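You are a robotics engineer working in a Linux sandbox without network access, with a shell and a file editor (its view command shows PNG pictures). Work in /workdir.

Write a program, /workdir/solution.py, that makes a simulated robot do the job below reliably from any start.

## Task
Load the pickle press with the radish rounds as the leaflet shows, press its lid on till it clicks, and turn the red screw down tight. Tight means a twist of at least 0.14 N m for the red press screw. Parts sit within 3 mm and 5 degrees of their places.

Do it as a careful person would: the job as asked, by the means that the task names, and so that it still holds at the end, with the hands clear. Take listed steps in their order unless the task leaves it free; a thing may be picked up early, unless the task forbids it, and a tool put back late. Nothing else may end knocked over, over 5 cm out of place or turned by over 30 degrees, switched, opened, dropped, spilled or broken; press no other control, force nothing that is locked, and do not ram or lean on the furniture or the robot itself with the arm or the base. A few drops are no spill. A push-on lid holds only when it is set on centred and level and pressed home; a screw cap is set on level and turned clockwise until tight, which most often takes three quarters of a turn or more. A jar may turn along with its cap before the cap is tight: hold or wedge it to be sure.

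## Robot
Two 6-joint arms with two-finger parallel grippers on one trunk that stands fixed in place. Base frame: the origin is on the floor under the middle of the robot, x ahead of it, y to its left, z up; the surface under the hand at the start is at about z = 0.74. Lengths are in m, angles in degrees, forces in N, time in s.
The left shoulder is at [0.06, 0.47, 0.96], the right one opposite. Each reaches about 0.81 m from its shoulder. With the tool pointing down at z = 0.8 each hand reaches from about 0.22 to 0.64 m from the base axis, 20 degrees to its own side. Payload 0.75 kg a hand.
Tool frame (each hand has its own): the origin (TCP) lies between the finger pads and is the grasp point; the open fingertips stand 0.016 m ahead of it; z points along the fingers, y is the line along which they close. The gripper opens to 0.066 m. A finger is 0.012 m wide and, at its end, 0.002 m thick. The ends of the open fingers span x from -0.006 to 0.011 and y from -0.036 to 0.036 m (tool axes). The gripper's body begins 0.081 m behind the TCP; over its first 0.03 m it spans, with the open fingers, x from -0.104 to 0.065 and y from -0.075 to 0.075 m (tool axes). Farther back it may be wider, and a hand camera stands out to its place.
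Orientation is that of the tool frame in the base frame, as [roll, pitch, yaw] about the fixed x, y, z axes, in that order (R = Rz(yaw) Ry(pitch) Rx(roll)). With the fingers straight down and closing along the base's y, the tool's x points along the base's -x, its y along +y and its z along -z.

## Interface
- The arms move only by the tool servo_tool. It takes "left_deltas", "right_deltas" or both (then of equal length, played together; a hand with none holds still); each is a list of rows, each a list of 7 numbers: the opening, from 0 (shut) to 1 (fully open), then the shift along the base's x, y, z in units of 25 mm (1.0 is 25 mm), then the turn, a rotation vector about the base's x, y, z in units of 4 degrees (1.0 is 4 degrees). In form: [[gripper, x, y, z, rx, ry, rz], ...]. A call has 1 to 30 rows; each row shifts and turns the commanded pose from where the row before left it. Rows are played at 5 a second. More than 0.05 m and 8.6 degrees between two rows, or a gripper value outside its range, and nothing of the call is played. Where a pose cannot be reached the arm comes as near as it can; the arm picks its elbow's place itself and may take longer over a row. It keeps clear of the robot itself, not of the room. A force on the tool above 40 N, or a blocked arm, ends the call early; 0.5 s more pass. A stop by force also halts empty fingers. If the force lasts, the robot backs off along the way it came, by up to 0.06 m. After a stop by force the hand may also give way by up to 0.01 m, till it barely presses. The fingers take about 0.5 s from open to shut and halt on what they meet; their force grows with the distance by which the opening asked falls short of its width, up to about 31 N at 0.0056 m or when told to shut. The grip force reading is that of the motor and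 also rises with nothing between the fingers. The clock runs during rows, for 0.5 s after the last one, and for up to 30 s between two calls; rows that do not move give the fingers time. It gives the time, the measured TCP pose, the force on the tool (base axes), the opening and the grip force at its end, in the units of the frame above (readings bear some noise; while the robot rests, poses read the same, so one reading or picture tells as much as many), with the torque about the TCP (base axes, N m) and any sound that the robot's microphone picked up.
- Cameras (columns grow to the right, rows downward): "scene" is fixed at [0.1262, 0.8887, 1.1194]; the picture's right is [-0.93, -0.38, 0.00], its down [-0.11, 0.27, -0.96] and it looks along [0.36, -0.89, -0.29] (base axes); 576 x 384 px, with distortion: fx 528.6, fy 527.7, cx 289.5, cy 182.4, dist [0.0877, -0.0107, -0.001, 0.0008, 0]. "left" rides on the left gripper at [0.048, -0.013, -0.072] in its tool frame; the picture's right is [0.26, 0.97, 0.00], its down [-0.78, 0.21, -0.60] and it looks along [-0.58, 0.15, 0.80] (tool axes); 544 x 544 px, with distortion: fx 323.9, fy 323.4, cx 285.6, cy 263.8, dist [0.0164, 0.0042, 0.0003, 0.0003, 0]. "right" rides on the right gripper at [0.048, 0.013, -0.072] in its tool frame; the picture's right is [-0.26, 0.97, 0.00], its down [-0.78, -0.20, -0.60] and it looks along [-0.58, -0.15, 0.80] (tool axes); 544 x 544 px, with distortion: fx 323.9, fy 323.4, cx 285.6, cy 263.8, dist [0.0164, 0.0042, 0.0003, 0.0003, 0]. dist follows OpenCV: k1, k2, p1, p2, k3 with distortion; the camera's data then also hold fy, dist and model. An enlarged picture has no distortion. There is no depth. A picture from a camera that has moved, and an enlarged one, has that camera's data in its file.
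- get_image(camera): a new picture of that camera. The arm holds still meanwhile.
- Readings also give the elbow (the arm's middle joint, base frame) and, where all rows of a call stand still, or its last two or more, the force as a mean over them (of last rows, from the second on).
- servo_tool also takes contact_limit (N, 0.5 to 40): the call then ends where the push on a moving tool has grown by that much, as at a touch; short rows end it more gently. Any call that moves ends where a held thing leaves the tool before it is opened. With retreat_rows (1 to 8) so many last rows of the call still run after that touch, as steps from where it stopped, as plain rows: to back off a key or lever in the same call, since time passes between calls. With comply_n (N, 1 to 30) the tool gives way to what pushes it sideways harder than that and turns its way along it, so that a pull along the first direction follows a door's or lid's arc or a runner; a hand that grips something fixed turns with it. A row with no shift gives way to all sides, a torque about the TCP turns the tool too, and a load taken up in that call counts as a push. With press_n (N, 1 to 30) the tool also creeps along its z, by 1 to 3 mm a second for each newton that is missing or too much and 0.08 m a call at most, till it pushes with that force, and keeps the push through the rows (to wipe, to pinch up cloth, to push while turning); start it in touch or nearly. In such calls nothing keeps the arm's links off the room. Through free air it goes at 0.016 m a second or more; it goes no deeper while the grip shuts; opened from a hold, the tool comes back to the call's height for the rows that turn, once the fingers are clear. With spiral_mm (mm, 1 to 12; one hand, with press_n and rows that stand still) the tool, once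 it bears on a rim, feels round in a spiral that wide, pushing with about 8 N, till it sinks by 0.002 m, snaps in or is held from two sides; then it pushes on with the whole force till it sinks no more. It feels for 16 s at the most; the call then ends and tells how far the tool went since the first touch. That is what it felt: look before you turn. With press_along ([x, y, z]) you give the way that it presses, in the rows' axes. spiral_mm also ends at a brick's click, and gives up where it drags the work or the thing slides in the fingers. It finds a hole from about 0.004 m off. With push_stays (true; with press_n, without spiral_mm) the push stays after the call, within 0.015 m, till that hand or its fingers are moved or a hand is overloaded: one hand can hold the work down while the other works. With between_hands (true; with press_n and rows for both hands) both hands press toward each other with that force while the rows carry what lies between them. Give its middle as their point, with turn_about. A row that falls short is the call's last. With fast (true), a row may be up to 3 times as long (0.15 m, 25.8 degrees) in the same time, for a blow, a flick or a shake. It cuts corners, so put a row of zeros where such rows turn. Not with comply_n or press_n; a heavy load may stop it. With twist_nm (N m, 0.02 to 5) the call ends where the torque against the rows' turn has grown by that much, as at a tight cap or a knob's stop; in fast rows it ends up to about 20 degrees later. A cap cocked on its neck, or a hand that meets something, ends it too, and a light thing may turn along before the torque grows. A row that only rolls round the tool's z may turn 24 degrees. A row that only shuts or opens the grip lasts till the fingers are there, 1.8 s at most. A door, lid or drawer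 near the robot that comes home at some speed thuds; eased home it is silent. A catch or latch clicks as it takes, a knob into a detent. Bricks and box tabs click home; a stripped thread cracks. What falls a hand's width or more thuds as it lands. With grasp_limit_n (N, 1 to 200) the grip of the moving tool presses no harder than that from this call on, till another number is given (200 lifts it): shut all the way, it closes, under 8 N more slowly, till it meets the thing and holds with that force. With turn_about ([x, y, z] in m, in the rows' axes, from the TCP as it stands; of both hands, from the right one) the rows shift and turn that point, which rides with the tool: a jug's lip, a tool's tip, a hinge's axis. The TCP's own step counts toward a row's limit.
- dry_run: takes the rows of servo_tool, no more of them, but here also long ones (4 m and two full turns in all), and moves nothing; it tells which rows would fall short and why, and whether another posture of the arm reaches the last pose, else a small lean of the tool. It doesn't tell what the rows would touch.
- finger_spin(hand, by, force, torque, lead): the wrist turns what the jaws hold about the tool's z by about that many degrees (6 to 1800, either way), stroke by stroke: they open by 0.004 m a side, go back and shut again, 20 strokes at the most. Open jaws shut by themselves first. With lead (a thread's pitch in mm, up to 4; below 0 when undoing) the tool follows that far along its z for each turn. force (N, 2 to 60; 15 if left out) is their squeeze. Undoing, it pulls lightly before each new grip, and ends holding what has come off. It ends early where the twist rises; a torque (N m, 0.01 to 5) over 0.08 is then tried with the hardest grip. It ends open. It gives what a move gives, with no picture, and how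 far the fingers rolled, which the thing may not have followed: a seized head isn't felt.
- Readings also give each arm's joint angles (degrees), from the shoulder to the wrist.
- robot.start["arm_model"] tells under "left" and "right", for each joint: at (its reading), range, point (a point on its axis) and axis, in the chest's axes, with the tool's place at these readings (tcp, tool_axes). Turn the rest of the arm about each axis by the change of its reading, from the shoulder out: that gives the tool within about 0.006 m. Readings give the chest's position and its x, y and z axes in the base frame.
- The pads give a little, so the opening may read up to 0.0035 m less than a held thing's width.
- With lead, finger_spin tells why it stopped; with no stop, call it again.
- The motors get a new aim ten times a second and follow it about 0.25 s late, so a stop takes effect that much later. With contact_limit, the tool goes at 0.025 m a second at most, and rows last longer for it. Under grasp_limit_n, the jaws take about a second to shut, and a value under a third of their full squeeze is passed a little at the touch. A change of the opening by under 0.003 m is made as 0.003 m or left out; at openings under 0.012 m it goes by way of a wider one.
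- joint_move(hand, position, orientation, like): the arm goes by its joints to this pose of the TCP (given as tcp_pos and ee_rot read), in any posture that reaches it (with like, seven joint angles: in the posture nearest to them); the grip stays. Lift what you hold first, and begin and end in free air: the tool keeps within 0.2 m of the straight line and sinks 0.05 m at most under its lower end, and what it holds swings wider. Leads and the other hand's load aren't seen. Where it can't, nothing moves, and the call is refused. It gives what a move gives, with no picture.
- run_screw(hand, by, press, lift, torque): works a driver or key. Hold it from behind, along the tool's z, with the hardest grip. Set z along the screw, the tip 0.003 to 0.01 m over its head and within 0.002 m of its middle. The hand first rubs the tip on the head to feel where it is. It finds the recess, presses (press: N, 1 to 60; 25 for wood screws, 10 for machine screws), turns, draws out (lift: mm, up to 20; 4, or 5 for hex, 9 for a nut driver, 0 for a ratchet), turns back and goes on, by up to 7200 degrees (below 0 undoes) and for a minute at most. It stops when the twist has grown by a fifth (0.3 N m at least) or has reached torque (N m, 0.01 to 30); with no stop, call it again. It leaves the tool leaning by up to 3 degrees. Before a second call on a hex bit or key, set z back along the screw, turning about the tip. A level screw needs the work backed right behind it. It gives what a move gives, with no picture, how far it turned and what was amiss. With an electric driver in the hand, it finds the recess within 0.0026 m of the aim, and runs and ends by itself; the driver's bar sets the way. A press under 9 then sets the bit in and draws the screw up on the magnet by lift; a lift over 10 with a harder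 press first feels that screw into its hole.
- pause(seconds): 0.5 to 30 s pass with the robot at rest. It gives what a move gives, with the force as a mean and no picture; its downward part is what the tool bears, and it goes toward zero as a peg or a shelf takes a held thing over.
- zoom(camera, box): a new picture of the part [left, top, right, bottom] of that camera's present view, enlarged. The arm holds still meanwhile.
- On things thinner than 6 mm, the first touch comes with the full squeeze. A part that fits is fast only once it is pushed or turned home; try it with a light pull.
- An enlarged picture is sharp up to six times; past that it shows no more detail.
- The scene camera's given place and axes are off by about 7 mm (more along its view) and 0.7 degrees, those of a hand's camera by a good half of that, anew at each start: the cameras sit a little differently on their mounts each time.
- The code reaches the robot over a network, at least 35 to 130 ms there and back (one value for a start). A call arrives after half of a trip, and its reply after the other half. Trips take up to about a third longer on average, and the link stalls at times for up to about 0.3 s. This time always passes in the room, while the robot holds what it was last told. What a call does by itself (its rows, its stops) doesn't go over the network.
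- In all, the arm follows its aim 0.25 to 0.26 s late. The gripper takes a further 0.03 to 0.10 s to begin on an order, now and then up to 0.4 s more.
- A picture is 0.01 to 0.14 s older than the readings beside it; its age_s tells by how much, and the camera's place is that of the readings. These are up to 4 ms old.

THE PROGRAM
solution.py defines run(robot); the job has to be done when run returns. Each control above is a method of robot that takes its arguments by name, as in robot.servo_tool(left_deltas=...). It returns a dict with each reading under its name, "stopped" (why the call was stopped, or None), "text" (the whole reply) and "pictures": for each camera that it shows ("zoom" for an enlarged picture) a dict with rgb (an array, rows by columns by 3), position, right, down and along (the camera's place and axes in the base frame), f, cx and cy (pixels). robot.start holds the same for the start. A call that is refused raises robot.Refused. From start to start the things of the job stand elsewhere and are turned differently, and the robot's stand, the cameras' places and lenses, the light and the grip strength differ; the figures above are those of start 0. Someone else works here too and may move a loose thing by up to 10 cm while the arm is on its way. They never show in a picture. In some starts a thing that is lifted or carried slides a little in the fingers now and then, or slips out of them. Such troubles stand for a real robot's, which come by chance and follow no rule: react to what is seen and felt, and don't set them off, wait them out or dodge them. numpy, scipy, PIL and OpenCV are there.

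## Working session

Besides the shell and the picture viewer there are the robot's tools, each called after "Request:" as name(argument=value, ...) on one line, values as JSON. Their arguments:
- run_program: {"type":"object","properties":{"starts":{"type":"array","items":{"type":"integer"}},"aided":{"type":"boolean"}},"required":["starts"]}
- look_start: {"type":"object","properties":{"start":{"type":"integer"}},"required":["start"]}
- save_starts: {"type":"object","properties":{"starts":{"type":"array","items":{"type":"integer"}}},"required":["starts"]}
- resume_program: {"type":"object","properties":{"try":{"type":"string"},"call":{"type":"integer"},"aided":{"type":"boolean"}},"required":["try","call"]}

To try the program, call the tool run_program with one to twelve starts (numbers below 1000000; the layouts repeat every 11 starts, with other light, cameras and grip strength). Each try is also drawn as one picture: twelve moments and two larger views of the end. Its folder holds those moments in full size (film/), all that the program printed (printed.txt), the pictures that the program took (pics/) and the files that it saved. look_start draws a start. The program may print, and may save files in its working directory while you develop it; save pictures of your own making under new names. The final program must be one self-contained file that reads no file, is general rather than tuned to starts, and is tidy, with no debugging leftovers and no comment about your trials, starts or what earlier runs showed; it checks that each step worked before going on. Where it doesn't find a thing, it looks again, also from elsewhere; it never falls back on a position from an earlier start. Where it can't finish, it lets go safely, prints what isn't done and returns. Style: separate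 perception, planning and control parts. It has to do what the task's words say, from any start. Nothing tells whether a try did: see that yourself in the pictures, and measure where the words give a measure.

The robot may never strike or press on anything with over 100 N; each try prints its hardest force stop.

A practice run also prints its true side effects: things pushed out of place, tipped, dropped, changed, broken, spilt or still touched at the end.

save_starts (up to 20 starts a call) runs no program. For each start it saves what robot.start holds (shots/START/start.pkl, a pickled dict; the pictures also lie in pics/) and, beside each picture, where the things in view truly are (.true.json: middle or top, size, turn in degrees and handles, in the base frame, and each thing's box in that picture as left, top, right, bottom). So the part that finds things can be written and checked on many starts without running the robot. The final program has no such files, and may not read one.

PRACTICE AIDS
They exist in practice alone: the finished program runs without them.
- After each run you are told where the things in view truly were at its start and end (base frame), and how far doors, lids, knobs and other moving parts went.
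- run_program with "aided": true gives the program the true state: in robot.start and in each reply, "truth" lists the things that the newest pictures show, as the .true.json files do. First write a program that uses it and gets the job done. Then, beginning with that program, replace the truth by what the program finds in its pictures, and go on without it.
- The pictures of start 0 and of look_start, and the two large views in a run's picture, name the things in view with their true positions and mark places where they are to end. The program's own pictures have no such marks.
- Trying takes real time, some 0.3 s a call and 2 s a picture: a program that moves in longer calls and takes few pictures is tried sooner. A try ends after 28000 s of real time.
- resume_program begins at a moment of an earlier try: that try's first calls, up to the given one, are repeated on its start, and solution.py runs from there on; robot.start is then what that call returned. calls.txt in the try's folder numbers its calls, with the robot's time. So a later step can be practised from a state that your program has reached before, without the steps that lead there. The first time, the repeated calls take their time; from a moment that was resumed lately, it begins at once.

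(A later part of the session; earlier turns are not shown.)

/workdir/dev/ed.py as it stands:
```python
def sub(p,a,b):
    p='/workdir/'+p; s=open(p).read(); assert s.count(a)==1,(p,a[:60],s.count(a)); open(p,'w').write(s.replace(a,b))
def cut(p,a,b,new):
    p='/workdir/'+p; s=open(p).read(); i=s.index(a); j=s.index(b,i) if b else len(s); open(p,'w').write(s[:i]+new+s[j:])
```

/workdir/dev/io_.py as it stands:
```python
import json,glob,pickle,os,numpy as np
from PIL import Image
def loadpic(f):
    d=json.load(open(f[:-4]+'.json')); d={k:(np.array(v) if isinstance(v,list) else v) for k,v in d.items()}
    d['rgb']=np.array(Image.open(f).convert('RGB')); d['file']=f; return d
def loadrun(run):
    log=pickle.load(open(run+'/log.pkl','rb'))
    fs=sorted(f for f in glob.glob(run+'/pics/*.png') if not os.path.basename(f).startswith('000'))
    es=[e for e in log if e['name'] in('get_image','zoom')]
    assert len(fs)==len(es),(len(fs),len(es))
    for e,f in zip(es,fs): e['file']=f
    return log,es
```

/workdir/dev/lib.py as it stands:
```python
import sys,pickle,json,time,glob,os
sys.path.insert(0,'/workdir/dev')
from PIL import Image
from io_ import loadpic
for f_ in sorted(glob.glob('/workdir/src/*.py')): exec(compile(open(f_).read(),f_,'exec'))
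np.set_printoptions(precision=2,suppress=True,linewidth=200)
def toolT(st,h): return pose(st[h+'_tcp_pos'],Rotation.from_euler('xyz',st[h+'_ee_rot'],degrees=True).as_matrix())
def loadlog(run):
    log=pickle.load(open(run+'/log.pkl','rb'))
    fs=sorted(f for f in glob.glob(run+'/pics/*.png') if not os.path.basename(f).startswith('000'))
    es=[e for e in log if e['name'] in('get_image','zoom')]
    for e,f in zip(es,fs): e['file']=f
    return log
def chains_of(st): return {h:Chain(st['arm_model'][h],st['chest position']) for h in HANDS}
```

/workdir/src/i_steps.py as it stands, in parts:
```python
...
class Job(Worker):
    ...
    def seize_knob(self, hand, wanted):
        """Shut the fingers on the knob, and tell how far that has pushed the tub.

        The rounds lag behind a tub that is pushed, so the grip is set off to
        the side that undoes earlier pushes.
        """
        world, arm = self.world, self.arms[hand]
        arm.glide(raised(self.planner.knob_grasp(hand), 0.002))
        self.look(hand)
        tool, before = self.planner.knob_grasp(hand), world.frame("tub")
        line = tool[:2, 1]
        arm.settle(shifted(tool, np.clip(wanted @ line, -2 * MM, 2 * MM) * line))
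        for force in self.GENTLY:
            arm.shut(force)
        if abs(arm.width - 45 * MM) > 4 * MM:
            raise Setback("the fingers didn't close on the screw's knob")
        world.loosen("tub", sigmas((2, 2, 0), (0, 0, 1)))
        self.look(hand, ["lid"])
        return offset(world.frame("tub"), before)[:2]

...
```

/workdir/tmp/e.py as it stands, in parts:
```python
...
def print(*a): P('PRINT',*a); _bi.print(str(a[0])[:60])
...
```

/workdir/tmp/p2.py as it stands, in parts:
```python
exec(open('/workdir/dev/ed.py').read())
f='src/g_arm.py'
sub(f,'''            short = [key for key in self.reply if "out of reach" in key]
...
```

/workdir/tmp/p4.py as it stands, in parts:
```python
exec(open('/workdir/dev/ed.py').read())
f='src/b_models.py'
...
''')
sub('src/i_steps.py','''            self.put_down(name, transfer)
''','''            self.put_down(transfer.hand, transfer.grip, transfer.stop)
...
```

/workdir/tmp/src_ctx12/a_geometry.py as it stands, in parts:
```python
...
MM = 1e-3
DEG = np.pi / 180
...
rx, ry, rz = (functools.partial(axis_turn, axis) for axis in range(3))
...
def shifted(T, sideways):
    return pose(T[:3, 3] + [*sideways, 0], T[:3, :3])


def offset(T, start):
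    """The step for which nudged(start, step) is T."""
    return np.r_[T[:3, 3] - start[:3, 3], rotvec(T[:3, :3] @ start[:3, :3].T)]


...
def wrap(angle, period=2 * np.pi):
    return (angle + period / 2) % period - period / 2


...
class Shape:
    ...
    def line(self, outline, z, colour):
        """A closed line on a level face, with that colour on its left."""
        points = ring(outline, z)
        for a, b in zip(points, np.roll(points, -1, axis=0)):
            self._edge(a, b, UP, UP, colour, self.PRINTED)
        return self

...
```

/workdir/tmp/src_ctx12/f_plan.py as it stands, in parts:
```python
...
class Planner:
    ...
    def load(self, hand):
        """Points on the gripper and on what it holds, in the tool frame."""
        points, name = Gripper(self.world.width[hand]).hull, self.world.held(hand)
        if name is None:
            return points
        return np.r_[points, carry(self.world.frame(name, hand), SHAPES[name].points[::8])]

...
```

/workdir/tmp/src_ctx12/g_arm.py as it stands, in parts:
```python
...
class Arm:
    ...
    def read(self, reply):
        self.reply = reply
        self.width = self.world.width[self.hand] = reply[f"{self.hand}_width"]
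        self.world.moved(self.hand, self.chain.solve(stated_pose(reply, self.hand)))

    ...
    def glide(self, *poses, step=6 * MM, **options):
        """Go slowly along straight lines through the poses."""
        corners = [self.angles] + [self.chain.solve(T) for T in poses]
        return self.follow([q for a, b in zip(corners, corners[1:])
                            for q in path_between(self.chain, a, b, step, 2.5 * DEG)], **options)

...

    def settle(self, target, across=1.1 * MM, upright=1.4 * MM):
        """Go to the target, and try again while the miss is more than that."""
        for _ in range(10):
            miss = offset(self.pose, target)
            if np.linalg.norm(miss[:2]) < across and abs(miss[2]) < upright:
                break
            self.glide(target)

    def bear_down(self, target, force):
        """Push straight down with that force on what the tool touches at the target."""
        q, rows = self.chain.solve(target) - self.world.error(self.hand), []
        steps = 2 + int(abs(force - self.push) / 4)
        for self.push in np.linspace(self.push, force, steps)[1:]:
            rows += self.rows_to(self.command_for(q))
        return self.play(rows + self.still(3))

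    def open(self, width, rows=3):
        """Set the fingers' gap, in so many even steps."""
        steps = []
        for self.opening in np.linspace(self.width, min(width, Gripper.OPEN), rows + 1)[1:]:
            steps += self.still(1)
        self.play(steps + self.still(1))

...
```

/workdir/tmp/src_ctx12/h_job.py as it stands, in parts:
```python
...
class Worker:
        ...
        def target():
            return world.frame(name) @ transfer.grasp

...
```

```bash
cd /workdir; export OMP_NUM_THREADS=1; cat > dev/calls.py <<'EOF'
# usage: calls.py run a b : per call, the true tub and rounds
exec(open('/workdir/dev/lib.py').read())
log=pickle.load(open(sys.argv[1]+'/log.pkl','rb')); a,b=int(sys.argv[2]),int(sys.argv[3]); last=None
for e in log:
    if not a<=e['n']<=b: continue
    tr=lambda n:[t for t in e.get('truth',[]) if t['name']==n]
    if not tr('pickle press tub'): continue
    t=tr('pickle press tub')[0]; c=np.array(t['centre'][:2])/MM
    s=(tuple(c),t['yaw'],tuple(np.round(np.mean([r['centre'][:2] for r in tr('radish round')],0)/MM,1)))
    k={x:v for x,v in e['args'].items() if not x.endswith('deltas')} if 'args' in e else ''
    if s!=last: print(e['n'],e['name'],k,*s)
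    last=s
EOF
python3 dev/calls.py runs/054_start221 400 630; sed -n '/\[548\]/,$p' runs/054_start221/out.txt | cut -c1-120 | head -70
```

```text
403 servo_tool {} (np.float64(441.0), np.float64(-44.0)) -94.0 (np.float64(431.7), np.float64(-54.3))
415 servo_tool {} (np.float64(441.0), np.float64(-42.99999999999999)) -94.0 (np.float64(431.7), np.float64(-54.0))
416 servo_tool {} (np.float64(441.0), np.float64(-42.99999999999999)) -94.0 (np.float64(431.7), np.float64(-53.7))
417 servo_tool {} (np.float64(441.0), np.float64(-42.99999999999999)) -94.0 (np.float64(432.0), np.float64(-53.7))
420 servo_tool {'twist_nm': 0.1} (np.float64(441.0), np.float64(-44.0)) -94.0 (np.float64(431.7), np.float64(-54.0))
421 servo_tool {'twist_nm': 0.1} (np.float64(441.0), np.float64(-42.99999999999999)) -94.0 (np.float64(431.7), np.float64(-53.7))
422 servo_tool {'twist_nm': 0.1} (np.float64(441.0), np.float64(-42.99999999999999)) -95.0 (np.float64(431.7), np.float64(-53.7))
438 servo_tool {'grasp_limit_n': 200} (np.float64(441.0), np.float64(-42.99999999999999)) -95.0 (np.float64(431.3), np.float64(-53.7))
441 servo_tool {} (np.float64(441.0), np.float64(-42.99999999999999)) -95.0 (np.float64(431.7), np.float64(-53.7))
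443 servo_tool {} (np.float64(441.0), np.float64(-42.99999999999999)) -95.0 (np.float64(432.0), np.float64(-53.7))
445 servo_tool {'twist_nm': 0.1} (np.float64(441.0), np.float64(-42.99999999999999)) -95.0 (np.float64(432.0), np.float64(-53.3))
446 servo_tool {'twist_nm': 0.1} (np.float64(441.0), np.float64(-42.99999999999999)) -95.0 (np.float64(432.0), np.float64(-53.7))
447 servo_tool {'twist_nm': 0.1} (np.float64(441.0), np.float64(-42.99999999999999)) -95.0 (np.float64(432.0), np.float64(-53.0))
448 servo_tool {} (np.float64(441.0), np.float64(-42.0)) -95.0 (np.float64(432.0), np.float64(-52.7))
459 servo_tool {'grasp_limit_n': 200} (np.float64(441.0), np.float64(-42.0)) -95.0 (np.float64(431.3), np.float64(-52.7))
461 servo_tool {} (np.float64(441.0), np.float64(-42.0)) -95.0 (np.float64(431.0), np.float64(-52.7))
463 servo_tool {} (np.float64(441.0), np.float64(-42.0)) -95.0 (np.float64(431.3), np.float64(-52.7))
464 servo_tool {} (np.float64(441.0), np.float64(-42.0)) -95.0 (np.float64(431.7), np.float64(-52.7))
465 servo_tool {} (np.float64(441.0), np.float64(-42.0)) -95.0 (np.float64(431.7), np.float64(-52.0))
466 servo_tool {'twist_nm': 0.1} (np.float64(441.0), np.float64(-42.0)) -95.0 (np.float64(432.0), np.float64(-51.7))
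467 servo_tool {'twist_nm': 0.1} (np.float64(441.0), np.float64(-41.0)) -95.0 (np.float64(432.0), np.float64(-51.7))
480 servo_tool {'grasp_limit_n': 200} (np.float64(441.0), np.float64(-41.0)) -95.0 (np.float64(431.7), np.float64(-51.7))
485 servo_tool {} (np.float64(441.0), np.float64(-41.0)) -95.0 (np.float64(432.0), np.float64(-51.7))
487 servo_tool {'twist_nm': 0.1} (np.float64(441.0), np.float64(-41.0)) -95.0 (np.float64(431.7), np.float64(-51.7))
488 servo_tool {'twist_nm': 0.1} (np.float64(441.0), np.float64(-41.0)) -95.0 (np.float64(431.3), np.float64(-51.7))
490 servo_tool {} (np.float64(440.0), np.float64(-42.0)) -95.0 (np.float64(431.0), np.float64(-51.7))
498 servo_tool {'grasp_limit_n': 2} (np.float64(440.0), np.float64(-42.99999999999999)) -95.0 (np.float64(431.0), np.float64(-52.7))
500 servo_tool {'grasp_limit_n': 200} (np.float64(440.0), np.float64(-42.99999999999999)) -95.0 (np.float64(431.0), np.float64(-53.3))
501 get_image {'camera': 'right'} (np.float64(440.0), np.float64(-42.99999999999999)) -95.0 (np.float64(430.7), np.float64(-53.3))
502 servo_tool {} (np.float64(440.0), np.float64(-42.99999999999999)) -95.0 (np.float64(431.0), np.float64(-53.3))
504 servo_tool {} (np.float64(440.0), np.float64(-42.99999999999999)) -95.0 (np.float64(431.0), np.float64(-52.7))
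508 servo_tool {'twist_nm': 0.1} (np.float64(440.0), np.float64(-42.99999999999999)) -95.0 (np.float64(430.3), np.float64(-52.7))
510 servo_tool {} (np.float64(440.0), np.float64(-42.99999999999999)) -95.0 (np.float64(430.7), np.float64(-52.7))
519 servo_tool {'grasp_limit_n': 2} (np.float64(439.0), np.float64(-42.99999999999999)) -95.0 (np.float64(430.0), np.float64(-53.7))
523 servo_tool {} (np.float64(439.0), np.float64(-42.99999999999999)) -95.0 (np.float64(430.0), np.float64(-53.3))
525 servo_tool {} (np.float64(439.0), np.float64(-42.99999999999999)) -95.0 (np.float64(430.0), np.float64(-53.0))
529 servo_tool {'twist_nm': 0.1} (np.float64(439.0), np.float64(-42.99999999999999)) -95.0 (np.float64(429.7), np.float64(-53.0))
531 servo_tool {'twist_nm': 0.1} (np.float64(439.0), np.float64(-42.99999999999999)) -95.0 (np.float64(430.0), np.float64(-52.7))
545 servo_tool {'grasp_limit_n': 2} (np.float64(439.0), np.float64(-41.0)) -95.0 (np.float64(430.0), np.float64(-51.3))
550 servo_tool {} (np.float64(439.0), np.float64(-41.0)) -96.0 (np.float64(430.0), np.float64(-51.0))
551 servo_tool {} (np.float64(439.0), np.float64(-40.0)) -96.0 (np.float64(430.0), np.float64(-51.0))
552 servo_tool {} (np.float64(439.0), np.float64(-40.0)) -96.0 (np.float64(430.3), np.float64(-51.0))
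554 servo_tool {'twist_nm': 0.1} (np.float64(440.0), np.float64(-40.0)) -96.0 (np.float64(430.3), np.float64(-50.7))
556 servo_tool {'twist_nm': 0.1} (np.float64(439.0), np.float64(-40.0)) -96.0 (np.float64(430.0), np.float64(-51.0))
557 servo_tool {'twist_nm': 0.1} (np.float64(439.0), np.float64(-40.0)) -96.0 (np.float64(429.7), np.float64(-51.0))
558 servo_tool {'twist_nm': 0.1} (np.float64(439.0), np.float64(-40.0)) -96.0 (np.float64(429.3), np.float64(-51.0))
561 servo_tool {'twist_nm': 0.1} (np.float64(439.0), np.float64(-40.0)) -96.0 (np.float64(429.3), np.float64(-50.3))
563 servo_tool {} (np.float64(439.0), np.float64(-40.0)) -96.0 (np.float64(429.7), np.float64(-50.3))
581 servo_tool {'grasp_limit_n': 2} (np.float64(439.0), np.float64(-38.0)) -96.0 (np.float64(429.3), np.float64(-49.0))
585 servo_tool {} (np.float64(439.0), np.float64(-38.0)) -96.0 (np.float64(429.3), np.float64(-48.7))
586 servo_tool {} (np.float64(439.0), np.float64(-38.0)) -96.0 (np.float64(429.3), np.float64(-48.3))
590 servo_tool {'twist_nm': 0.1} (np.float64(439.0), np.float64(-37.0)) -96.0 (np.float64(429.3), np.float64(-48.0))
596 servo_tool {} (np.float64(439.0), np.float64(-37.0)) -96.0 (np.float64(429.3), np.float64(-47.7))
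597 servo_tool {} (np.float64(439.0), np.float64(-37.0)) -97.0 (np.float64(429.3), np.float64(-47.7))
598 servo_tool {} (np.float64(439.0), np.float64(-37.0)) -97.0 (np.float64(429.7), np.float64(-47.7))
599 servo_tool {} (np.float64(439.0), np.float64(-37.0)) -97.0 (np.float64(429.7), np.float64(-47.3))
601 servo_tool {} (np.float64(439.0), np.float64(-36.0)) -97.0 (np.float64(429.7), np.float64(-47.3))
602 servo_tool {} (np.float64(439.0), np.float64(-36.0)) -97.0 (np.float64(429.7), np.float64(-47.0))
603 servo_tool {} (np.float64(439.0), np.float64(-36.0)) -97.0 (np.float64(429.7), np.float64(-46.7))
605 servo_tool {} (np.float64(439.0), np.float64(-36.0)) -97.0 (np.float64(429.7), np.float64(-46.3))
610 servo_tool {} (np.float64(439.0), np.float64(-36.0)) -97.0 (np.float64(430.0), np.float64(-46.0))
611 servo_tool {} (np.float64(439.0), np.float64(-35.0)) -98.0 (np.float64(430.0), np.float64(-46.0))
612 servo_tool {} (np.float64(440.0), np.float64(-35.0)) -98.0 (np.float64(430.0), np.float64(-46.0))
    [548] right sees lid: True 74/76 s=1 [-1.8 -0.1  0.2 -0.  -0.   0.1]
[548]   SEIZE wanted [2.1 1.6] got [0.1 1.7] line [ 0.22 -0.98]
[549]   bear 19.759999999999998 None [-9.7, -9.6, 19.6] [ 1.2 -0.6  0. ]
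      step -143.2 0.02
      step -141.7 -0.06
      step -140.6 0.00
      step -139.4 0.04
[554]   roll 35 -104 None 0.12 [-4.7, -5.6, 20.0] z 98.9 tub [444.4 -35.1  -5.2]
[555]   roll 35 -70 None 0.13 [-5.2, -5.6, 17.0] z 98.9 tub [444.4 -35.1  -5.2]
[556]   roll 35 -35 None 0.08 [-1.2, -3.5, 16.7] z 98.9 tub [444.4 -35.1  -5.2]
[557]   roll 35 0 None 0.17 [-4.0, -5.4, 16.9] z 98.9 tub [444.4 -35.1  -5.2]
[558]   roll 35 36 None 0.09 [7.4, 6.8, 20.2] z 98.9 tub [444.4 -35.1  -5.2]
[559]   roll 35 70 None 0.12 [5.2, 5.8, 20.4] z 98.9 tub [444.4 -35.1  -5.2]
[560]   roll 35 106 None 0.11 [4.5, 4.2, 21.3] z 98.9 tub [444.4 -35.1  -5.2]
[561]   roll 35 140 None 0.14 [-5.7, -6.7, 15.8] z 98.9 tub [444.4 -35.1  -5.2]
[562]   roll 15 155 None 0.12 [-5.3, -6.2, 18.1] z 98.9 tub [444.4 -35.1  -5.2]
[562]   stroke 0.0 155 0.0
    [568] right sees lid: True 106/107 s=0 [-0.9  0.4  0.6  0.  -0.3  0.4]
    [568] right sees screw: True 85/86 s=1 [-0.  -0.1 -0.2 -0.   0.2 -0.3]
    [570] right sees lid: True 88/88 s=0 [-0.1  0.   0.2 -0.   0.   0. ]
    [570] right sees screw: True 90/91 s=0 [-0. -0.  0.  0.  0.  0.]
    [584] right sees lid: True 76/77 s=1 [-1.8  0.5  0.6 -0.1  0.  -0.1]
[584]   SEIZE wanted [ 1.9 -0.1] got [-0.6  1.7] line [ 0.23 -0.97]
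[585]   bear 20.02 None [-5.4, -7.9, 19.6] [ 1.2 -0.9  0.1]
      step -143.7 0.01
      step -142.7 0.03
      step -141.2 0.00
      step -140.1 -0.01
[590]   roll 35 -105 None 0.29 [-3.2, -4.8, 18.1] z 97.3 tub [443.5 -32.2  -5.6]
[591]   bear 20.02 None [-9.3, -10.7, 20.4] [ 0.2  0.3 -0.1]
      step -104.7 0.18
      step -104.0 0.14
      step -103.0 0.21
      step -102.1 0.21
[596]   bear 20.02 None [-2.6, -4.1, 21.5] [-0.  0. -0.]
      step -101.4 0.18
      step -100.8 0.21
      step -100.0 0.22
      step -99.1 0.28
[601]   bear 20.02 None [-7.4, -9.8, 19.4] [ 0.2  0.  -0. ]
      step -98.3 0.17
      step -97.5 0.18
      step -96.7 0.21
      step -96.1 0.24
[606]   bear 20.02 None [-8.2, -10.6, 18.7] [-0.1  0.5 -0.1]
      step -95.4 0.19
      step -94.8 0.22
      step -94.0 0.21
      step -93.1 0.21
[611]   bear 20.02 None [-0.7, -2.6, 21.0] [-0.   0.1 -0. ]
      step -92.7 0.32
[612]   stroke 0.32 -93 0.32
    [617] right sees lid: True 104/105 s=2 [-3.  -0.1 -0.  -0.  -1.1  1.5]
    [617] right sees screw: True 90/92 s=1 [-0.1 -0.1 -0.2 -0.1  1.7 -2.3]
END 617
[617] LET_GO
```

```bash
cd /workdir; export OMP_NUM_THREADS=1; python3 - <<'EOF'
exec(open('/workdir/dev/lib.py').read())
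log=pickle.load(open('runs/054_start221/log.pkl','rb'))
for e in log:
    if 532<=e['n']<=546 or 566<=e['n']<=584:
        rows=e['args'].get('right_deltas')
        print(e['n'],e['name'],np.round(np.array(e.get('right_tcp_pos',[0,0,0]))/MM,1),e.get('right_joint angles'),'' if rows is None else (len(rows),np.round(np.array(rows)[:,1:4].sum(0)*25,1).tolist(),np.round(np.array(rows)[0,1:4]*25,1).tolist()))
EOF
```

```text
532 servo_tool [442.9 -49.7 845.6] [47.9, 56.5, 0.0, 39.4, -0.5, 87.8, 153.3] (8, [9.3, 5.8, 35.0], [3.9, 0.0, 5.5])
533 servo_tool [442.9 -49.7 845.7] [47.9, 56.5, 0.0, 39.4, -0.5, 87.8, 153.3] (4, [0.0, 0.0, 0.0], [0.0, 0.0, 0.0])
534 servo_tool [442.5 -50.2 857.3] [47.9, 56.1, 0.0, 38.0, -0.5, 89.7, 153.3] (6, [-0.3, 0.1, 11.8], [1.2, 1.7, 13.4])
535 servo_tool [443.2 -50.5 858.7] [47.9, 56.1, 0.0, 37.7, -0.8, 90.0, -65.7] (30, [0.0, 0.0, 0.0], [0.0, 0.0, 0.0])
536 servo_tool [443.6 -50.2 856.5] [47.9, 56.0, 0.0, 38.4, -0.8, 89.2, -131.7] (11, [0.0, 0.0, 0.0], [0.0, 0.0, 0.0])
537 get_image [0. 0. 0.] None 
538 servo_tool [442.4 -48.5 849.5] [48.0, 55.1, 0.0, 41.4, -0.8, 86.2, -146.5] (11, [-0.5, 2.7, -7.2], [-0.4, 0.3, -3.6])
539 get_image [0. 0. 0.] None 
540 servo_tool [444.1 -47.2 851.6] [48.1, 55.8, 0.0, 39.5, -0.9, 87.3, -146.0] (4, [-0.2, 2.0, -1.2], [-0.3, 1.2, -7.8])
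541 servo_tool [441.6 -45.8 850.5] [48.4, 55.8, 0.0, 39.7, -0.9, 87.2, -146.2] (4, [-0.5, -0.1, -1.0], [-2.7, 1.0, -2.7])
542 servo_tool [440.3 -46.9 846.8] [48.4, 55.8, 0.0, 40.6, -0.9, 86.8, -146.2] (4, [-0.9, 0.4, 0.1], [-1.4, -0.1, -1.6])
543 servo_tool [442.3 -45.1 849.5] [48.3, 55.8, 0.0, 40.0, -0.9, 86.6, -146.2] (4, [1.2, -0.2, 0.1], [3.9, -0.9, 1.8])
544 servo_tool [441.4 -46.3 849.9] [48.3, 55.8, 0.0, 39.9, -0.9, 87.2, -146.2] (4, [-0.8, 0.7, 1.0], [-1.1, 0.2, 1.0])
545 servo_tool [441.9 -46.6 850. ] [48.3, 55.6, 0.0, 40.2, -1.0, 86.9, -146.2] (3, [0.0, 0.0, 0.0], [0.0, 0.0, 0.0])
546 servo_tool [441.9 -46.6 850. ] [48.3, 55.6, 0.0, 40.2, -1.0, 86.9, -146.2] (3, [0.0, 0.0, 0.0], [0.0, 0.0, 0.0])
566 servo_tool [444.  -46.6 857.4] [48.2, 55.4, 0.0, 39.2, -1.2, 87.7, -66.0] (30, [0.0, 0.0, 0.0], [0.0, 0.0, 0.0])
567 servo_tool [443.6 -46.7 857.2] [48.2, 55.4, 0.0, 39.3, -1.1, 87.8, -131.8] (11, [0.0, 0.0, 0.0], [0.0, 0.0, 0.0])
568 get_image [0. 0. 0.] None 
569 servo_tool [443.  -45.3 848.7] [48.2, 56.0, 0.0, 39.8, -0.8, 86.6, -147.0] (11, [-0.3, 2.3, -9.7], [-0.3, 1.5, -1.2])
570 get_image [0. 0. 0.] None 
571 servo_tool [441.7 -44.8 845. ] [48.4, 56.3, 0.0, 39.9, -0.9, 86.5, -146.9] (4, [-1.5, 2.1, -1.3], [-1.7, 1.3, -8.0])
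572 servo_tool [442.2 -44.1 847.9] [48.4, 56.4, 0.0, 39.2, -0.9, 87.1, -146.8] (4, [-0.5, 0.1, 0.2], [-0.0, 0.7, 8.5])
573 servo_tool [442.6 -43.1 846. ] [48.4, 56.2, 0.0, 39.8, -0.9, 86.1, -146.8] (4, [-0.0, 0.1, -0.0], [0.4, 0.6, 6.6])
574 servo_tool [442.2 -43.1 845.7] [48.4, 56.5, 0.0, 39.4, -0.8, 86.6, -146.8] (4, [1.0, -0.4, 0.6], [2.3, -2.5, -6.1])
575 servo_tool [441.8 -43.6 847.6] [48.4, 56.6, 0.0, 38.8, -0.8, 87.3, -146.8] (4, [-0.4, 0.1, 0.8], [1.2, -1.9, 7.4])
576 servo_tool [441.4 -43.6 847.1] [48.5, 56.0, 0.0, 40.1, -0.8, 86.2, -146.8] (4, [-1.4, 0.4, -0.2], [-1.0, 0.9, 6.4])
577 servo_tool [442.  -42.1 850.1] [48.5, 56.5, 0.0, 38.4, -0.7, 87.4, -146.7] (4, [1.4, -0.2, 0.1], [2.7, -2.4, -6.5])
578 servo_tool [441.6 -43.9 845.1] [48.5, 56.0, 0.0, 40.4, -0.9, 85.9, -146.8] (4, [-0.3, -0.7, -0.3], [2.2, -2.1, 6.4])
579 servo_tool [442.2 -42.9 848.6] [48.5, 56.8, 0.0, 38.3, -0.8, 87.5, -146.8] (4, [0.6, 0.6, 0.6], [2.0, -1.6, -6.1])
580 servo_tool [441.7 -43.3 846. ] [48.5, 56.6, 0.0, 39.2, -0.8, 86.8, -146.7] (4, [-0.8, -0.5, -0.2], [1.5, -1.6, 6.5])
581 servo_tool [441.6 -43.8 844.8] [48.5, 56.6, 0.0, 39.4, -0.9, 86.7, -146.7] (3, [0.0, 0.0, 0.0], [0.0, 0.0, 0.0])
582 servo_tool [441.6 -43.8 844.9] [48.5, 56.6, 0.0, 39.4, -0.9, 86.7, -146.7] (3, [0.0, 0.0, 0.0], [0.0, 0.0, 0.0])
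583 servo_tool [441.5 -43.8 844.9] [48.5, 56.6, 0.0, 39.4, -0.9, 86.7, -146.7] (3, [0.0, 0.0, 0.0], [0.0, 0.0, 0.0])
584 get_image [0. 0. 0.] None 
```

```bash
cd /workdir; export OMP_NUM_THREADS=1; cat > dev/lag.py <<'EOF'
# rounds' shift between the plate's taking and the tightening, against the tub's true and estimated travel
exec(open('/workdir/dev/lib.py').read())
import re,warnings; warnings.simplefilter('ignore')
X=[]
for run in sys.argv[1:]:
    log=pickle.load(open(run+'/log.pkl','rb')); out=open(run+'/out.txt').read()
    m=re.findall(r'MARK tighten screw call (\d+)',out); p=re.findall(r'\[(\d+)\] TAKE plate',out)
    if not m or not p: continue
    a,b=int(p[-1]),int(m[0]); S=np.full((len(log),12),np.nan); E=np.full((len(log),2),np.nan)
    for e in log[a-12:b+10]:
        tr=lambda n:[t for t in e.get('truth',[]) if t['name']==n]
        if 'est' in e and 'tub' in e['est']: E[e['n']]=e['est']['tub'][0][:2,3]/MM
        if not tr('pickle press tub'): continue
        c=np.array(tr('pickle press tub')[0]['centre'])[:2]/MM; S[e['n'],:2]=c
        R=rz(wrap(tr('pickle press tub')[0]['yaw'],90)*DEG)[:2,:2]
        for r in tr('radish round'):
            q=np.array(r['centre'][:2])/MM-c
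            if abs(q).max()<60: k=2+2*int(((q@R)>0)@[1,2]); S[e['n'],k:k+2]=q
    A,B=np.nanmean(S[a-8:a+8],0),np.nanmean(S[b-6:b+6],0); d=np.nanmean((B-A)[2:10].reshape(4,2),0)
    ok=np.flatnonzero(np.isfinite(E[:,0])); ea=E[ok[ok<=a][-1]]; eb=E[ok[ok>b][0]]
    print(run[-3:],'rounds',np.round(d,1),'tub true',np.round((B-A)[:2],1),'est',np.round(eb-ea,1)); X.append(np.r_[d,(B-A)[:2],eb-ea])
X=np.array(X); X=X[np.isfinite(X).all(1)]; r,t,e=X[:,:2].ravel(),X[:,2:4].ravel(),X[:,4:].ravel()
print('rms',r.std(),'true slope',r@t/(t@t),'left',(r-t*(r@t)/(t@t)).std(),'est slope',r@e/(e@e),'left',(r-e*(r@e)/(e@e)).std())
EOF
python3 dev/lag.py runs/052_start2* runs/040_start* runs/045_start*
```

```text
220 rounds [ 0.5 -0.8] tub true [-1.  1.] est [-1.   1.9]
221 rounds [ 1. -1.] tub true [-3.  2.] est [-4.1  1.1]
222 rounds [ 0.5 -0.2] tub true [2. 0.] est [2.  1.2]
223 rounds [0.  0.3] tub true [0. 1.] est [0.4 1.3]
224 rounds [-1.  -0.7] tub true [0. 0.] est [-0.6 -0.6]
225 rounds [-0.8 -0.2] tub true [ 0. -1.] est [-3.3 -1.3]
226 rounds [-0.2  0. ] tub true [-1. -1.] est [-1.7 -1.4]
227 rounds [0.8 1.5] tub true [ 0. -1.] est [0.  0.2]
228 rounds [0. 0.] tub true [1. 0.] est [0.4 0.2]
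229 rounds [ 0.5 -0. ] tub true [ 0. -1.] est [-0.2  1.8]
230 rounds [ 1.  -0.5] tub true [-1. -1.] est [-0.9 -0.5]
151 rounds [-0.2 -0.2] tub true [ 0. -1.] est [-1.2 -0.5]
152 rounds [0.2 0. ] tub true [1. 1.] est [1.6 1.6]
153 rounds [0.7 0.8] tub true [-2. -1.] est [-2.6  0.4]
154 rounds [0.  0.5] tub true [ 1. -2.] est [ 0.9 -0.2]
155 rounds [0.8 0.3] tub true [-1.  2.] est [-1.3  2.4]
156 rounds [-0.5  0.7] tub true [ 0. -2.] est [-1.2 -1.3]
157 rounds [ 0.7 -0.2] tub true [-2.  1.] est [-1.4  2.6]
158 rounds [0.2 0. ] tub true [-2.  0.] est [-1.4 -0.4]
159 rounds [-0.5  0.8] tub true [-1. -3.] est [-2.  -1.5]
160 rounds [0. 0.] tub true [0. 1.] est [-1.3 -0.1]
161 rounds [-0.5 -0.2] tub true [2. 0.] est [ 2.  -0.3]
170 rounds [0. 1.] tub true [0. 0.] est [-0.1  2.6]
181 rounds [ 0.4 -1. ] tub true [-0.9 -0.9] est [-1.5 -1.2]
192 rounds [ 0.6 -0.3] tub true [-2.  0.] est [-4.1  0. ]
rms 0.5758944300227696 true slope -0.2075888966358725 left 0.5204437735033415 est slope -0.050105862340788704 left 0.5724386227434233
```

```bash
cd /workdir; export OMP_NUM_THREADS=1; cat > tmp/x.py <<'EOF'
exec(open('/workdir/dev/ed.py').read())
cut('src/g_arm.py','    def settle(self','    def bear_down','''    def settle(self, target, across=1.1 * MM, upright=1.4 * MM, closing=np.inf):
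        """Go to the target, and try again while the miss is too large; more will do as tries go by.

        The limits are for the level miss, the upright one and that along the fingers' closing line.
        """
        for leeway in 1 + np.linspace(0, 1, 12) ** 2:
            miss = offset(self.pose, target)[:3] / leeway
            if (np.linalg.norm(miss[:2]) < across and abs(miss[2]) < upright
                    and abs(miss @ target[:3, 1]) < closing):
                break
            self.glide(target)

''')
sub('src/i_steps.py','''        arm.settle(shifted(tool, np.clip(wanted @ line, -2 * MM, 2 * MM) * line))
''','''        arm.settle(shifted(tool, np.clip(0.8 * wanted @ line, -2 * MM, 2 * MM) * line),
                   across=1.3 * MM, upright=2.2 * MM, closing=0.5 * MM)
''')
EOF
python3 tmp/x.py; python3 dev/mk.py dev/full.py; cat src/f_plan.py
```

```text
# ----------------------------------------------------------------------------
# Planning
# ----------------------------------------------------------------------------
# How a part is taken: the fingertips' lowest height on it and its width there (mm), the
# squeeze (N), the gap that a finger leaves on opening (mm), the hand's tilts on it, and the
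# turn after which it fits its place again (degrees).
Grip = collections.namedtuple("Grip", "kind height width force gap tilts symmetry")
GRIPS = {grip.kind: grip for grip in (
    Grip("rack", 15.5, 3.7, 30, 8, range(-40, 41, 5), 180),
    Grip("radish", 11, 39.3, 12, 1.7, range(-60, 61, 5), 10),
    Grip("underside", 11, 39.3, 12, 4, range(-60, 61, 5), 10),
    Grip("plate", 8.5, 27.7, 25, 4, range(-10, 56, 5), 90),
    Grip("lid", 16, 37.9, 30, 4, range(-10, 56, 5), 90),
    Grip("screw", 7.6, 47.7, 25, 6, range(-70, 71, 5), 60),
    Grip("rim", 7.6, 47.7, 25, 6, (*range(-165, -74, 5), *range(75, 166, 5)), 60),
    Grip("shank", -21, 14, 25, 5, (*range(-145, -69, 5), *range(70, 146, 5)), 60),
    Grip("faces", 7.6, 15.25, 25, 5, (*range(-105, -74, 5), *range(75, 106, 5)), 60))}
HEADINGS = np.arange(0, 360, 10)
STOP_COST = 2.5
ARM_ROOM = 0.11
# The ways to take a part: the grip, how far it is askew (degrees), and what that costs.
# Only the first one suits the part's goal; the others bring it to a stop on the way.
WAYS = {"radish": [("radish", 0, 0), ("underside", 0, 0),
                   *[("radish", skew, abs(skew) / 3) for skew in (8, -8, 15, -15)]],
        "screw": [("screw", 0, 0), ("faces", 0, 0), ("rim", 0, 0), ("shank", 0, 2),
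                  ("faces", 12, 2), ("faces", -12, 2),
                  *[(kind, skew, abs(skew) / 5) for skew in (12, -12, 24, -24)
                    for kind in ("screw", "rim")]]}
Transfer = collections.namedtuple("Transfer", "cost hand grip grasp stop")


def grasps_of(grip):
    """The tool's poses in the part's frame, at heading zero and tilted about the closing line."""
    tilts = np.array(grip.tilts) * DEG
    R = ry(np.pi - tilts)
    if grip.kind == "underside":
        return pose(2 * grip.height * MM * UP, ry(np.pi)) @ grasps_of(GRIPS["radish"])
    if grip.kind == "faces":
        R = R @ rz(np.pi / 2)
        return pose(grip.height * MM * UP - R @ (Gripper.TIP + 10 * MM * UP), R)
    if grip.kind in ("screw", "rim", "shank"):
        return pose(grip.height * MM * UP - R @ (Gripper.TIP - 8 * MM * UP), R)
    heights = grip.height + 4 * np.cos(tilts) + 5 * np.abs(np.sin(tilts))
    return pose(heights[:, None] * MM * UP - R @ (Gripper.TIP - 4 * MM * UP), R)


def headings_of(grip):
    """The cost of each heading: the fingers close on the rack's tall rib, and best on lobes."""
    if grip.kind == "rack":
        return np.where(HEADINGS % 180, np.inf, 0.0)
    return 1.5 * (HEADINGS % 60 != 30) * (grip.kind in ("screw", "rim"))


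def heading_of(grasp):
    return np.arctan2(-grasp[0, 1], grasp[1, 1])


def skews_of(name, place, angle):
    """For each heading, the turn in the part's frame that sets a grip askew by that angle.

    On the screw the hand swings round, on a radish round it leans toward one finger.
    """
    if name == "screw":
        return np.tile(KNOB @ pose(rotation=rot(angle * place[2, :3])) @ inverse(KNOB),
                       (len(HEADINGS), 1, 1))
    return (pose(12 * MM * UP, rz(HEADINGS * DEG) @ rx(angle) @ rz(-HEADINGS * DEG))
            @ pose(-12 * MM * UP))


def leanings(kind):
    """How a part may be set down, with the cost of each way.

    A radish round may land on one edge, so that the fingers lean away from the tub's wall.
    Its middle then swings about 3 mm toward the wall as it falls flat.
    """
    leans = np.array([0, 13, -13, 16, -16, 19, -19, 22, -22] if kind == "radish" else [0]) * DEG
    middles = np.c_[0 * leans, -3 * np.sign(leans), 19 * np.abs(np.sin(leans)) + 12 * np.cos(leans)]
    return pose(middles * MM, rx(leans)) @ pose(-12 * MM * UP), (leans / (14 * DEG)) ** 2


def nearness(gripper, tools, points):
    """How near the gripper comes to any of the points, at each of these poses."""
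    if not len(tools):
        return np.zeros(0)
    away = np.linalg.norm((points - tools[:, :3, 3].mean(0))[:, :2], axis=1)
    points = points[away < np.minimum(0.07 + 3 * (points[:, 2] - TABLE), 0.22)]
    return np.concatenate([
        gripper.distance((points - few[:, None, :3, 3]) @ few[:, :3, :3]).min(1, initial=1)
        for few in np.array_split(tools, 1 + len(tools) // 20)])


def path_between(chain, start, end, step=25 * MM, turn=6 * DEG):
    """Joint angles, row by row, that take the tool along a straight line and ease off."""
    first, last = chain.forward(start), chain.forward(end)
    count = max(np.linalg.norm((last - first)[:3, 3]) / step, np.abs(end - start).max() / turn,
                np.linalg.norm(offset(last, first)[3:]) / turn)
    count = int(np.ceil(1.25 * count + 1e-6))
    shares = np.arange(1, count + 1) / count
    path = []
    for share in shares - 0.25 * np.sin(2 * np.pi * shares) / (2 * np.pi):
        q = start + share * (end - start)
        straight = chain.solve(pose((first + share * (last - first))[:3, 3],
                                    chain.forward(q)[:3, :3]))
        path.append(straight if chain.allows(straight) and np.abs(straight - q).max() < 0.6 else q)
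    return path


class Planner:
    """Chooses hands, grasps, viewpoints and routes from what the world knows."""

    def __init__(self, world):
        self.world = world
        self.vacant, self.blocked, self.clutter = [], [], np.zeros((0, 3))

    def obstacles(self, without=None):
        """Points on the parts that are not in a hand."""
        world = self.world
        return np.concatenate([np.zeros((0, 3))] + [
            carry(world.frame(part), SHAPES[part].points[::2]) for part in world.parts()
            if part != without and world.parent[part] not in HANDS])

    def clearance(self, tools, gripper, without):
        """How near the gripper comes to the furniture or a part at each of these poses."""
        on_ledge = gripper.hull @ tools[:, ::2, :3].transpose(0, 2, 1) + tools[:, None, ::2, 3]
        over_tub = inverse(self.world.frame("tub")) @ tools
        hull = gripper.hull @ over_tub[:, :3, :3].transpose(0, 2, 1) + over_tub[:, None, :3, 3]
        walls = np.maximum(INSIDE - np.abs(hull[..., :2]).max(-1), hull[..., 2] - RIM).min(1)
        walls[np.abs(over_tub[:, :2, 3]).max(1) > INSIDE] = np.inf
        room = np.min([walls, hull[..., 2].min(1) + 2 * MM, (on_ledge - LEDGE).max(2).min(1)], 0)
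        edge = np.linspace([LEDGE[0], -0.5, LEDGE[1]], [LEDGE[0], 0.5, LEDGE[1]], 100)
        room[room > 0] = np.minimum(room[room > 0], nearness(
            gripper, tools[room > 0], np.r_[self.obstacles(without), edge]))
        return room

    def strain(self, hand, tools):
        """What it costs the arm to hold these poses; infinite where it can't."""
        chain = self.world.chains[hand]
        q = chain.solve(tools)
        excess = [(32 * DEG + chain.SHIFT - q[..., 2]) / (14 * DEG),
                  (np.abs(q[..., 3]) - 50 * DEG) / (60 * DEG), (40 * DEG - q[..., 4]) / (15 * DEG),
                  (q[..., 4] - 100 * DEG) / (15 * DEG), (np.abs(q[..., 5]) - 70 * DEG) / (70 * DEG),
                  np.arccos(np.clip(-tools[..., 2, 2], -1, 1)) / (35 * DEG)]
        within = chain.allows(q) & (q - self.world.error(hand) < chain.HIGHEST).all(-1)
        return np.where(within, (np.maximum(excess, 0) ** 2).sum(0), np.inf)

    def cost(self, hand, tools, width, without):
        """The cost of coming down to these poses with the gripper that wide.

        The clutter is known only roughly, so it makes a pose dear but never bars it.
        """
        cost = (self.strain(hand, tools) + self.strain(hand, raised(tools, 0.08))) / 2
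        gripper, valid = Gripper(width), np.isfinite(cost)
        room = self.clearance(tools[valid], gripper, without) / MM
        cost[valid] += np.where(room > 1.5, np.maximum(9 - room, 0) ** 2 / 9, np.inf)
        valid = np.isfinite(cost)
        cost[valid] += np.maximum(8 - nearness(gripper, tools[valid], self.clutter) / MM, 0) ** 2 / 5
        return cost

    def taking(self, name, grip, place):
        """The cost of gripping the part at that place: by hand, tilt and heading.

        Grips like those that have failed before cost more.
        """
        allowed = np.isfinite(headings_of(grip))
        tools = (place @ pose(rotation=rz(HEADINGS * DEG)))[allowed] @ grasps_of(grip)[:, None]
        cost = np.full((len(HANDS), len(grip.tilts), len(HEADINGS)), np.inf)
        tried = sum((np.abs(tools - T)[..., :3, 3].max(-1) < 20 * MM)
                    & (np.abs(tools - T).max((-2, -1)) < 0.5) for T in self.blocked)
        cost[..., allowed] = [self.cost(hand, tools, (grip.width + 14) * MM, name) + 6 * tried
                              for hand in HANDS]
        return cost + headings_of(grip)

    def setting(self, hand, name, grip, goal, grasps, headings):
        """The cost of setting it down at the goal, by grasp and heading, and the tool's poses."""
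        leans, extra = leanings(grip.kind)
        tools = goal @ pose(rotation=rz(headings))[:, None] @ leans @ grasps[:, None, None]
        cost = self.cost(hand, tools, (grip.width + 2 * grip.gap) * MM, name) + extra
        best = cost.argmin(-1)[..., None, None, None]
        return cost.min(-1), np.take_along_axis(tools, best, 2)[:, :, 0]

    def arriving(self, name, goal):
        """The cost of setting the part down at its goal: by hand, tilt and heading."""
        grip = GRIPS[kind_of(name)]
        return np.array([self.setting(hand, name, grip, goal, grasps_of(grip), HEADINGS * DEG)[0]
                         for hand in HANDS])

    def stops(self, name):
        """The poses in which a part can be put down on the way: where others have been taken."""
        places = [place for place in self.vacant if np.linalg.norm(
            self.obstacles(name)[:, :2] - place, axis=1).min(initial=1) > 45 * MM]
        places = places or self.vacant
        if name == "screw":
            return [T for place in places for T, _ in resting_poses(name, place, 0.0)]
        stops = [pose([*place, TABLE], rz(yaw_of(self.world.frame("tub")))) for place in places]
        if name in RADISHES and self.world.upset(name):
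            stops += [T for place in places for T, _ in resting_poses("upset radish", place, 0.0)
                      if T[2, 2] > -0.5]
        return stops

    def transfer(self, name, arriving, straight=True):
        """The first leg of the part's best way to its goal, straight or by a stop."""
        def leg(grip, skews, first, second, stop=None):
            period = grip.symmetry // 10
            second = second.reshape(*second.shape[:2], -1, period).min(2)
            total = first + np.tile(second, len(HEADINGS) // period)
            hand, tilt, heading = np.unravel_index(total.argmin(), total.shape)
            grasp = pose(rotation=rz(HEADINGS[heading] * DEG)) @ grasps_of(grip)[tilt]
            return Transfer(total.min(), HANDS[hand], grip, skews[heading] @ grasp, stop)

        @functools.lru_cache(None)
        def at_stop(index, grip):
            return self.taking(name, grip, stops[index])

        place, last, stops = self.world.frame(name), GRIPS[kind_of(name)], self.stops(name)
        best = Transfer(np.inf, HANDS[0], last, np.eye(4), None)
        for kind, skew, extra in WAYS.get(last.kind, [(last.kind, 0, 0)]):
            grip, skews = GRIPS[kind], skews_of(name, place, skew * DEG)
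            if STOP_COST + extra > best.cost:
                continue
            taking = self.taking(name, grip, place @ skews) + extra
            if straight and grip is last and not skew:
                best = leg(grip, skews, taking, arriving)
            for index, stop in enumerate(stops if STOP_COST + taking.min() < best.cost else []):
                rest = STOP_COST + min(leg(last, skews, at_stop(index, last), arriving).cost, 20)
                rest += 0.7 * (name == "screw" and stop[2, 2] < 0.1)
                if rest + taking.min() < best.cost:
                    best = min(best, leg(grip, skews, taking + rest, at_stop(index, grip), stop),
                               key=lambda way: way.cost)
        return best

    def early_transfer(self):
        """The screw's way to a stop, if the lid on the tub would make its way much harder."""
        world, lid = self.world, self.world.value["lid"]
        world.value["lid"] = raised(world.frame("tub"), LEVELS["lid"])
        arriving = self.arriving("screw", raised(world.frame("tub"), LEVELS["screw"]))
        later = self.transfer("screw", arriving)
        world.value["lid"] = lid
        now = self.transfer("screw", arriving, straight=False)
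        return now if now.cost + 1.5 < later.cost else None

    def seat(self, hand, name, grip, goal):
        """The cost and the part's pose at the goal, for the way it really sits in the hand."""
        grasp = self.world.frame(hand, name)
        heading = heading_of(grasp)
        cost, tools = self.setting(hand, name, grip, goal,
                                   (pose(rotation=rz(-heading)) @ grasp)[None],
                                   heading + np.arange(0, 360, grip.symmetry) * DEG)
        return cost.min(), tools[0, cost.argmin()] @ inverse(grasp)

    def rest(self, hand, name, grip, stop):
        """The pose in which to put the held part down: at that stop, unless it sits badly."""
        options = [] if stop is None else [self.seat(hand, name, grip, stop)]
        if not options or options[0][0] > 7:
            for T in self.stops(name):
                cost, seat = self.seat(hand, name, grip, T)
                options.append((cost + 2 + 5 * (T[2, 2] < -0.5), seat))
        return min(options, key=lambda option: option[0])[1]

    def next_round(self, rounds, goals):
        """Share the goals out among the rounds, and tell the hardest pair, which goes first."""
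        arriving = [self.arriving(rounds[0], goal) for goal in goals]
        costs = np.minimum([[self.transfer(name, a).cost for a in arriving] for name in rounds], 99)
        rows = range(len(rounds))
        best = min(itertools.permutations(rows), key=lambda order: costs[rows, order].sum())
        index = int(costs[rows, best].argmax())
        return index, best[index]

    def knob_grasp(self, hand):
        """The grip from above on two of the knob's lobes that leaves the wrist a long stroke."""
        screw = self.world.frame("screw")
        middle = carry(screw, 11 * MM * UP)
        bearing, roll = self.world.chains[hand].bearing(middle), -130 * DEG
        heading = heading_of(inverse(screw) @ tool_pose(middle, bearing, 0.0, roll))
        return tool_pose(middle, bearing, 0.0, roll + wrap(heading - 30 * DEG, 60 * DEG))

    def turning_hand(self):
        """The hand that stands best upright over the screw."""
        costs = {hand: self.strain(hand, self.knob_grasp(hand) @ pose(rotation=rz(130 * DEG)))
                 for hand in HANDS}
        return min(costs, key=costs.get) if np.isfinite(min(costs.values())) else None

    def pointing(self, point, width, without):
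        """The hand and the pose that best put the fingertips on a point."""
        options = []
        for hand in HANDS:
            chain = self.world.chains[hand]
            tilts = [(0, 0), *circle(7 * DEG, 8), *circle(14 * DEG, 8), *circle(21 * DEG, 8)]
            tools = np.array([
                pose(point, rot([*tilt, 0])) @ tool_pose((0, 0, 0), chain.bearing(point), 0, roll)
                for tilt in tilts for roll in np.arange(-90, 91, 15) * DEG]) @ pose(-Gripper.TIP)
            cost = (self.cost(hand, tools, width, without) + 0.01 * np.abs(chain.solve(tools)[:, 5])
                    + (tools[:, 2, 1] / 0.07) ** 2)
            options.append((cost.min(), hand, tools[cost.argmin()]))
        cost, hand, tool = min(options, key=lambda option: option[0])
        if not np.isfinite(cost):
            raise Unfinished(f"no hand can press on the {without}")
        return hand, tool

    def viewpoint(self, hand, point, distance, slant, swing=0.0):
        """A pose from which the camera sees the point between the open fingers."""
        eye = self.world.value[camera_of(hand)][:3, 3]
        sight = unit([14 * MM, 0, 0] - eye)
        bearing = self.world.chains[hand].bearing(point) + swing
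        tilts = slant - np.arccos(sight[2]) + np.arange(0, 50, 5) * DEG
        R = rz(bearing) @ ry(np.pi - tilts)
        tools = pose(point - R @ (eye + distance * sight), R)
        return tools[(self.strain(hand, tools) + 0.15 * np.arange(len(tools))).argmin()]

    def load(self, hand):
        """Points on the gripper and on what it holds, in the tool frame."""
        points, name = Gripper(self.world.width[hand]).hull, self.world.held(hand)
        if name is None:
            return points
        return np.r_[points, carry(self.world.frame(name, hand), SHAPES[name].points[::8])]

    def route(self, hand, start, target):
        """Joint angles that go up, over all that stands in the way, and down to the target."""
        chain, load, obstacles = self.world.chains[hand], self.load(hand), self.obstacles()
        first, end = chain.forward(start), chain.solve(target)
        swept = np.concatenate([carry(chain.forward(q), load)
                                for q in [start] + path_between(chain, start, end)])
        below = swept[:, 2] - np.repeat([first[2, 3]] + [
            chain.forward(q)[2, 3] for q in path_between(chain, start, end)], len(load))
        near = cKDTree(swept[:, :2]).query(obstacles[:, :2])[0] < 0.04
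        level = obstacles[near, 2].max(initial=TABLE + 0.066) + 0.016 - below.min()
        corners = [start] + [chain.solve(raised(T, level - T[2, 3]))
                             for T in (first, target) if T[2, 3] < level] + [end]
        return [q for a, b in zip(corners, corners[1:]) for q in path_between(chain, a, b)] or [end]

    def gap(self, hand, path):
        """How near the path takes this arm to the other one."""
        def skeleton(side, q):
            T = self.world.chains[side].forward(q)
            return np.r_[carry(T, self.load(side)), self.world.chains[side].forearm(q)]

        far = other(hand)
        tree = cKDTree(skeleton(far, self.world.angles[far] + self.world.error(far)))
        return min(tree.query(skeleton(hand, q))[0].min() for q in path)

    def lookout(self, hand, point):
        """A viewpoint on the other hand's work that leaves it room."""
        posts = np.array([self.viewpoint(hand, point, distance, 48 * DEG, swing * DEG)
                          for distance in (0.37, 0.45) for swing in (0, 25, -25, 50, -50)])
        gaps = np.array([self.gap(hand, [q]) for q in self.world.chains[hand].solve(posts)])
        return posts[(self.strain(hand, posts) + 0.7 * np.arange(len(posts))
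                      + (np.maximum(ARM_ROOM - gaps, 0) / 0.015) ** 2).argmin()]


def funnel(seat, tub, bearing, tilt, against):
    """Poses that take a square part into the tub's mouth, its near corner first.

    The low corner goes in well clear of the walls and is then drawn against
    them, so that they line the part up before it is levelled.
    """
    corners = oblong(1, 1) @ tub[:3, :2].T
    ahead = corners[(corners @ rz(bearing)[:, 0]).argmax()]
    rim = tub[2, 3] + RIM

    def at(shift, height, share):
        return pose(np.r_[seat[:2, 3], rim + height] + shift * ahead,
                    rot(share * tilt * unit(np.cross(ahead, UP))) @ seat[:3, :3])

    dip, aside = 75 * MM * np.sin(tilt), 3 * MM
    return [at(aside, dip + 8 * MM, 1), at(aside, 1.5 * MM, 1), at(against, 1.5 * MM, 1),
            at(against, -0.6 * dip, 0.5), at(against / 3, -1.2 * dip, 0), raised(seat, -0.5 * MM)]
```

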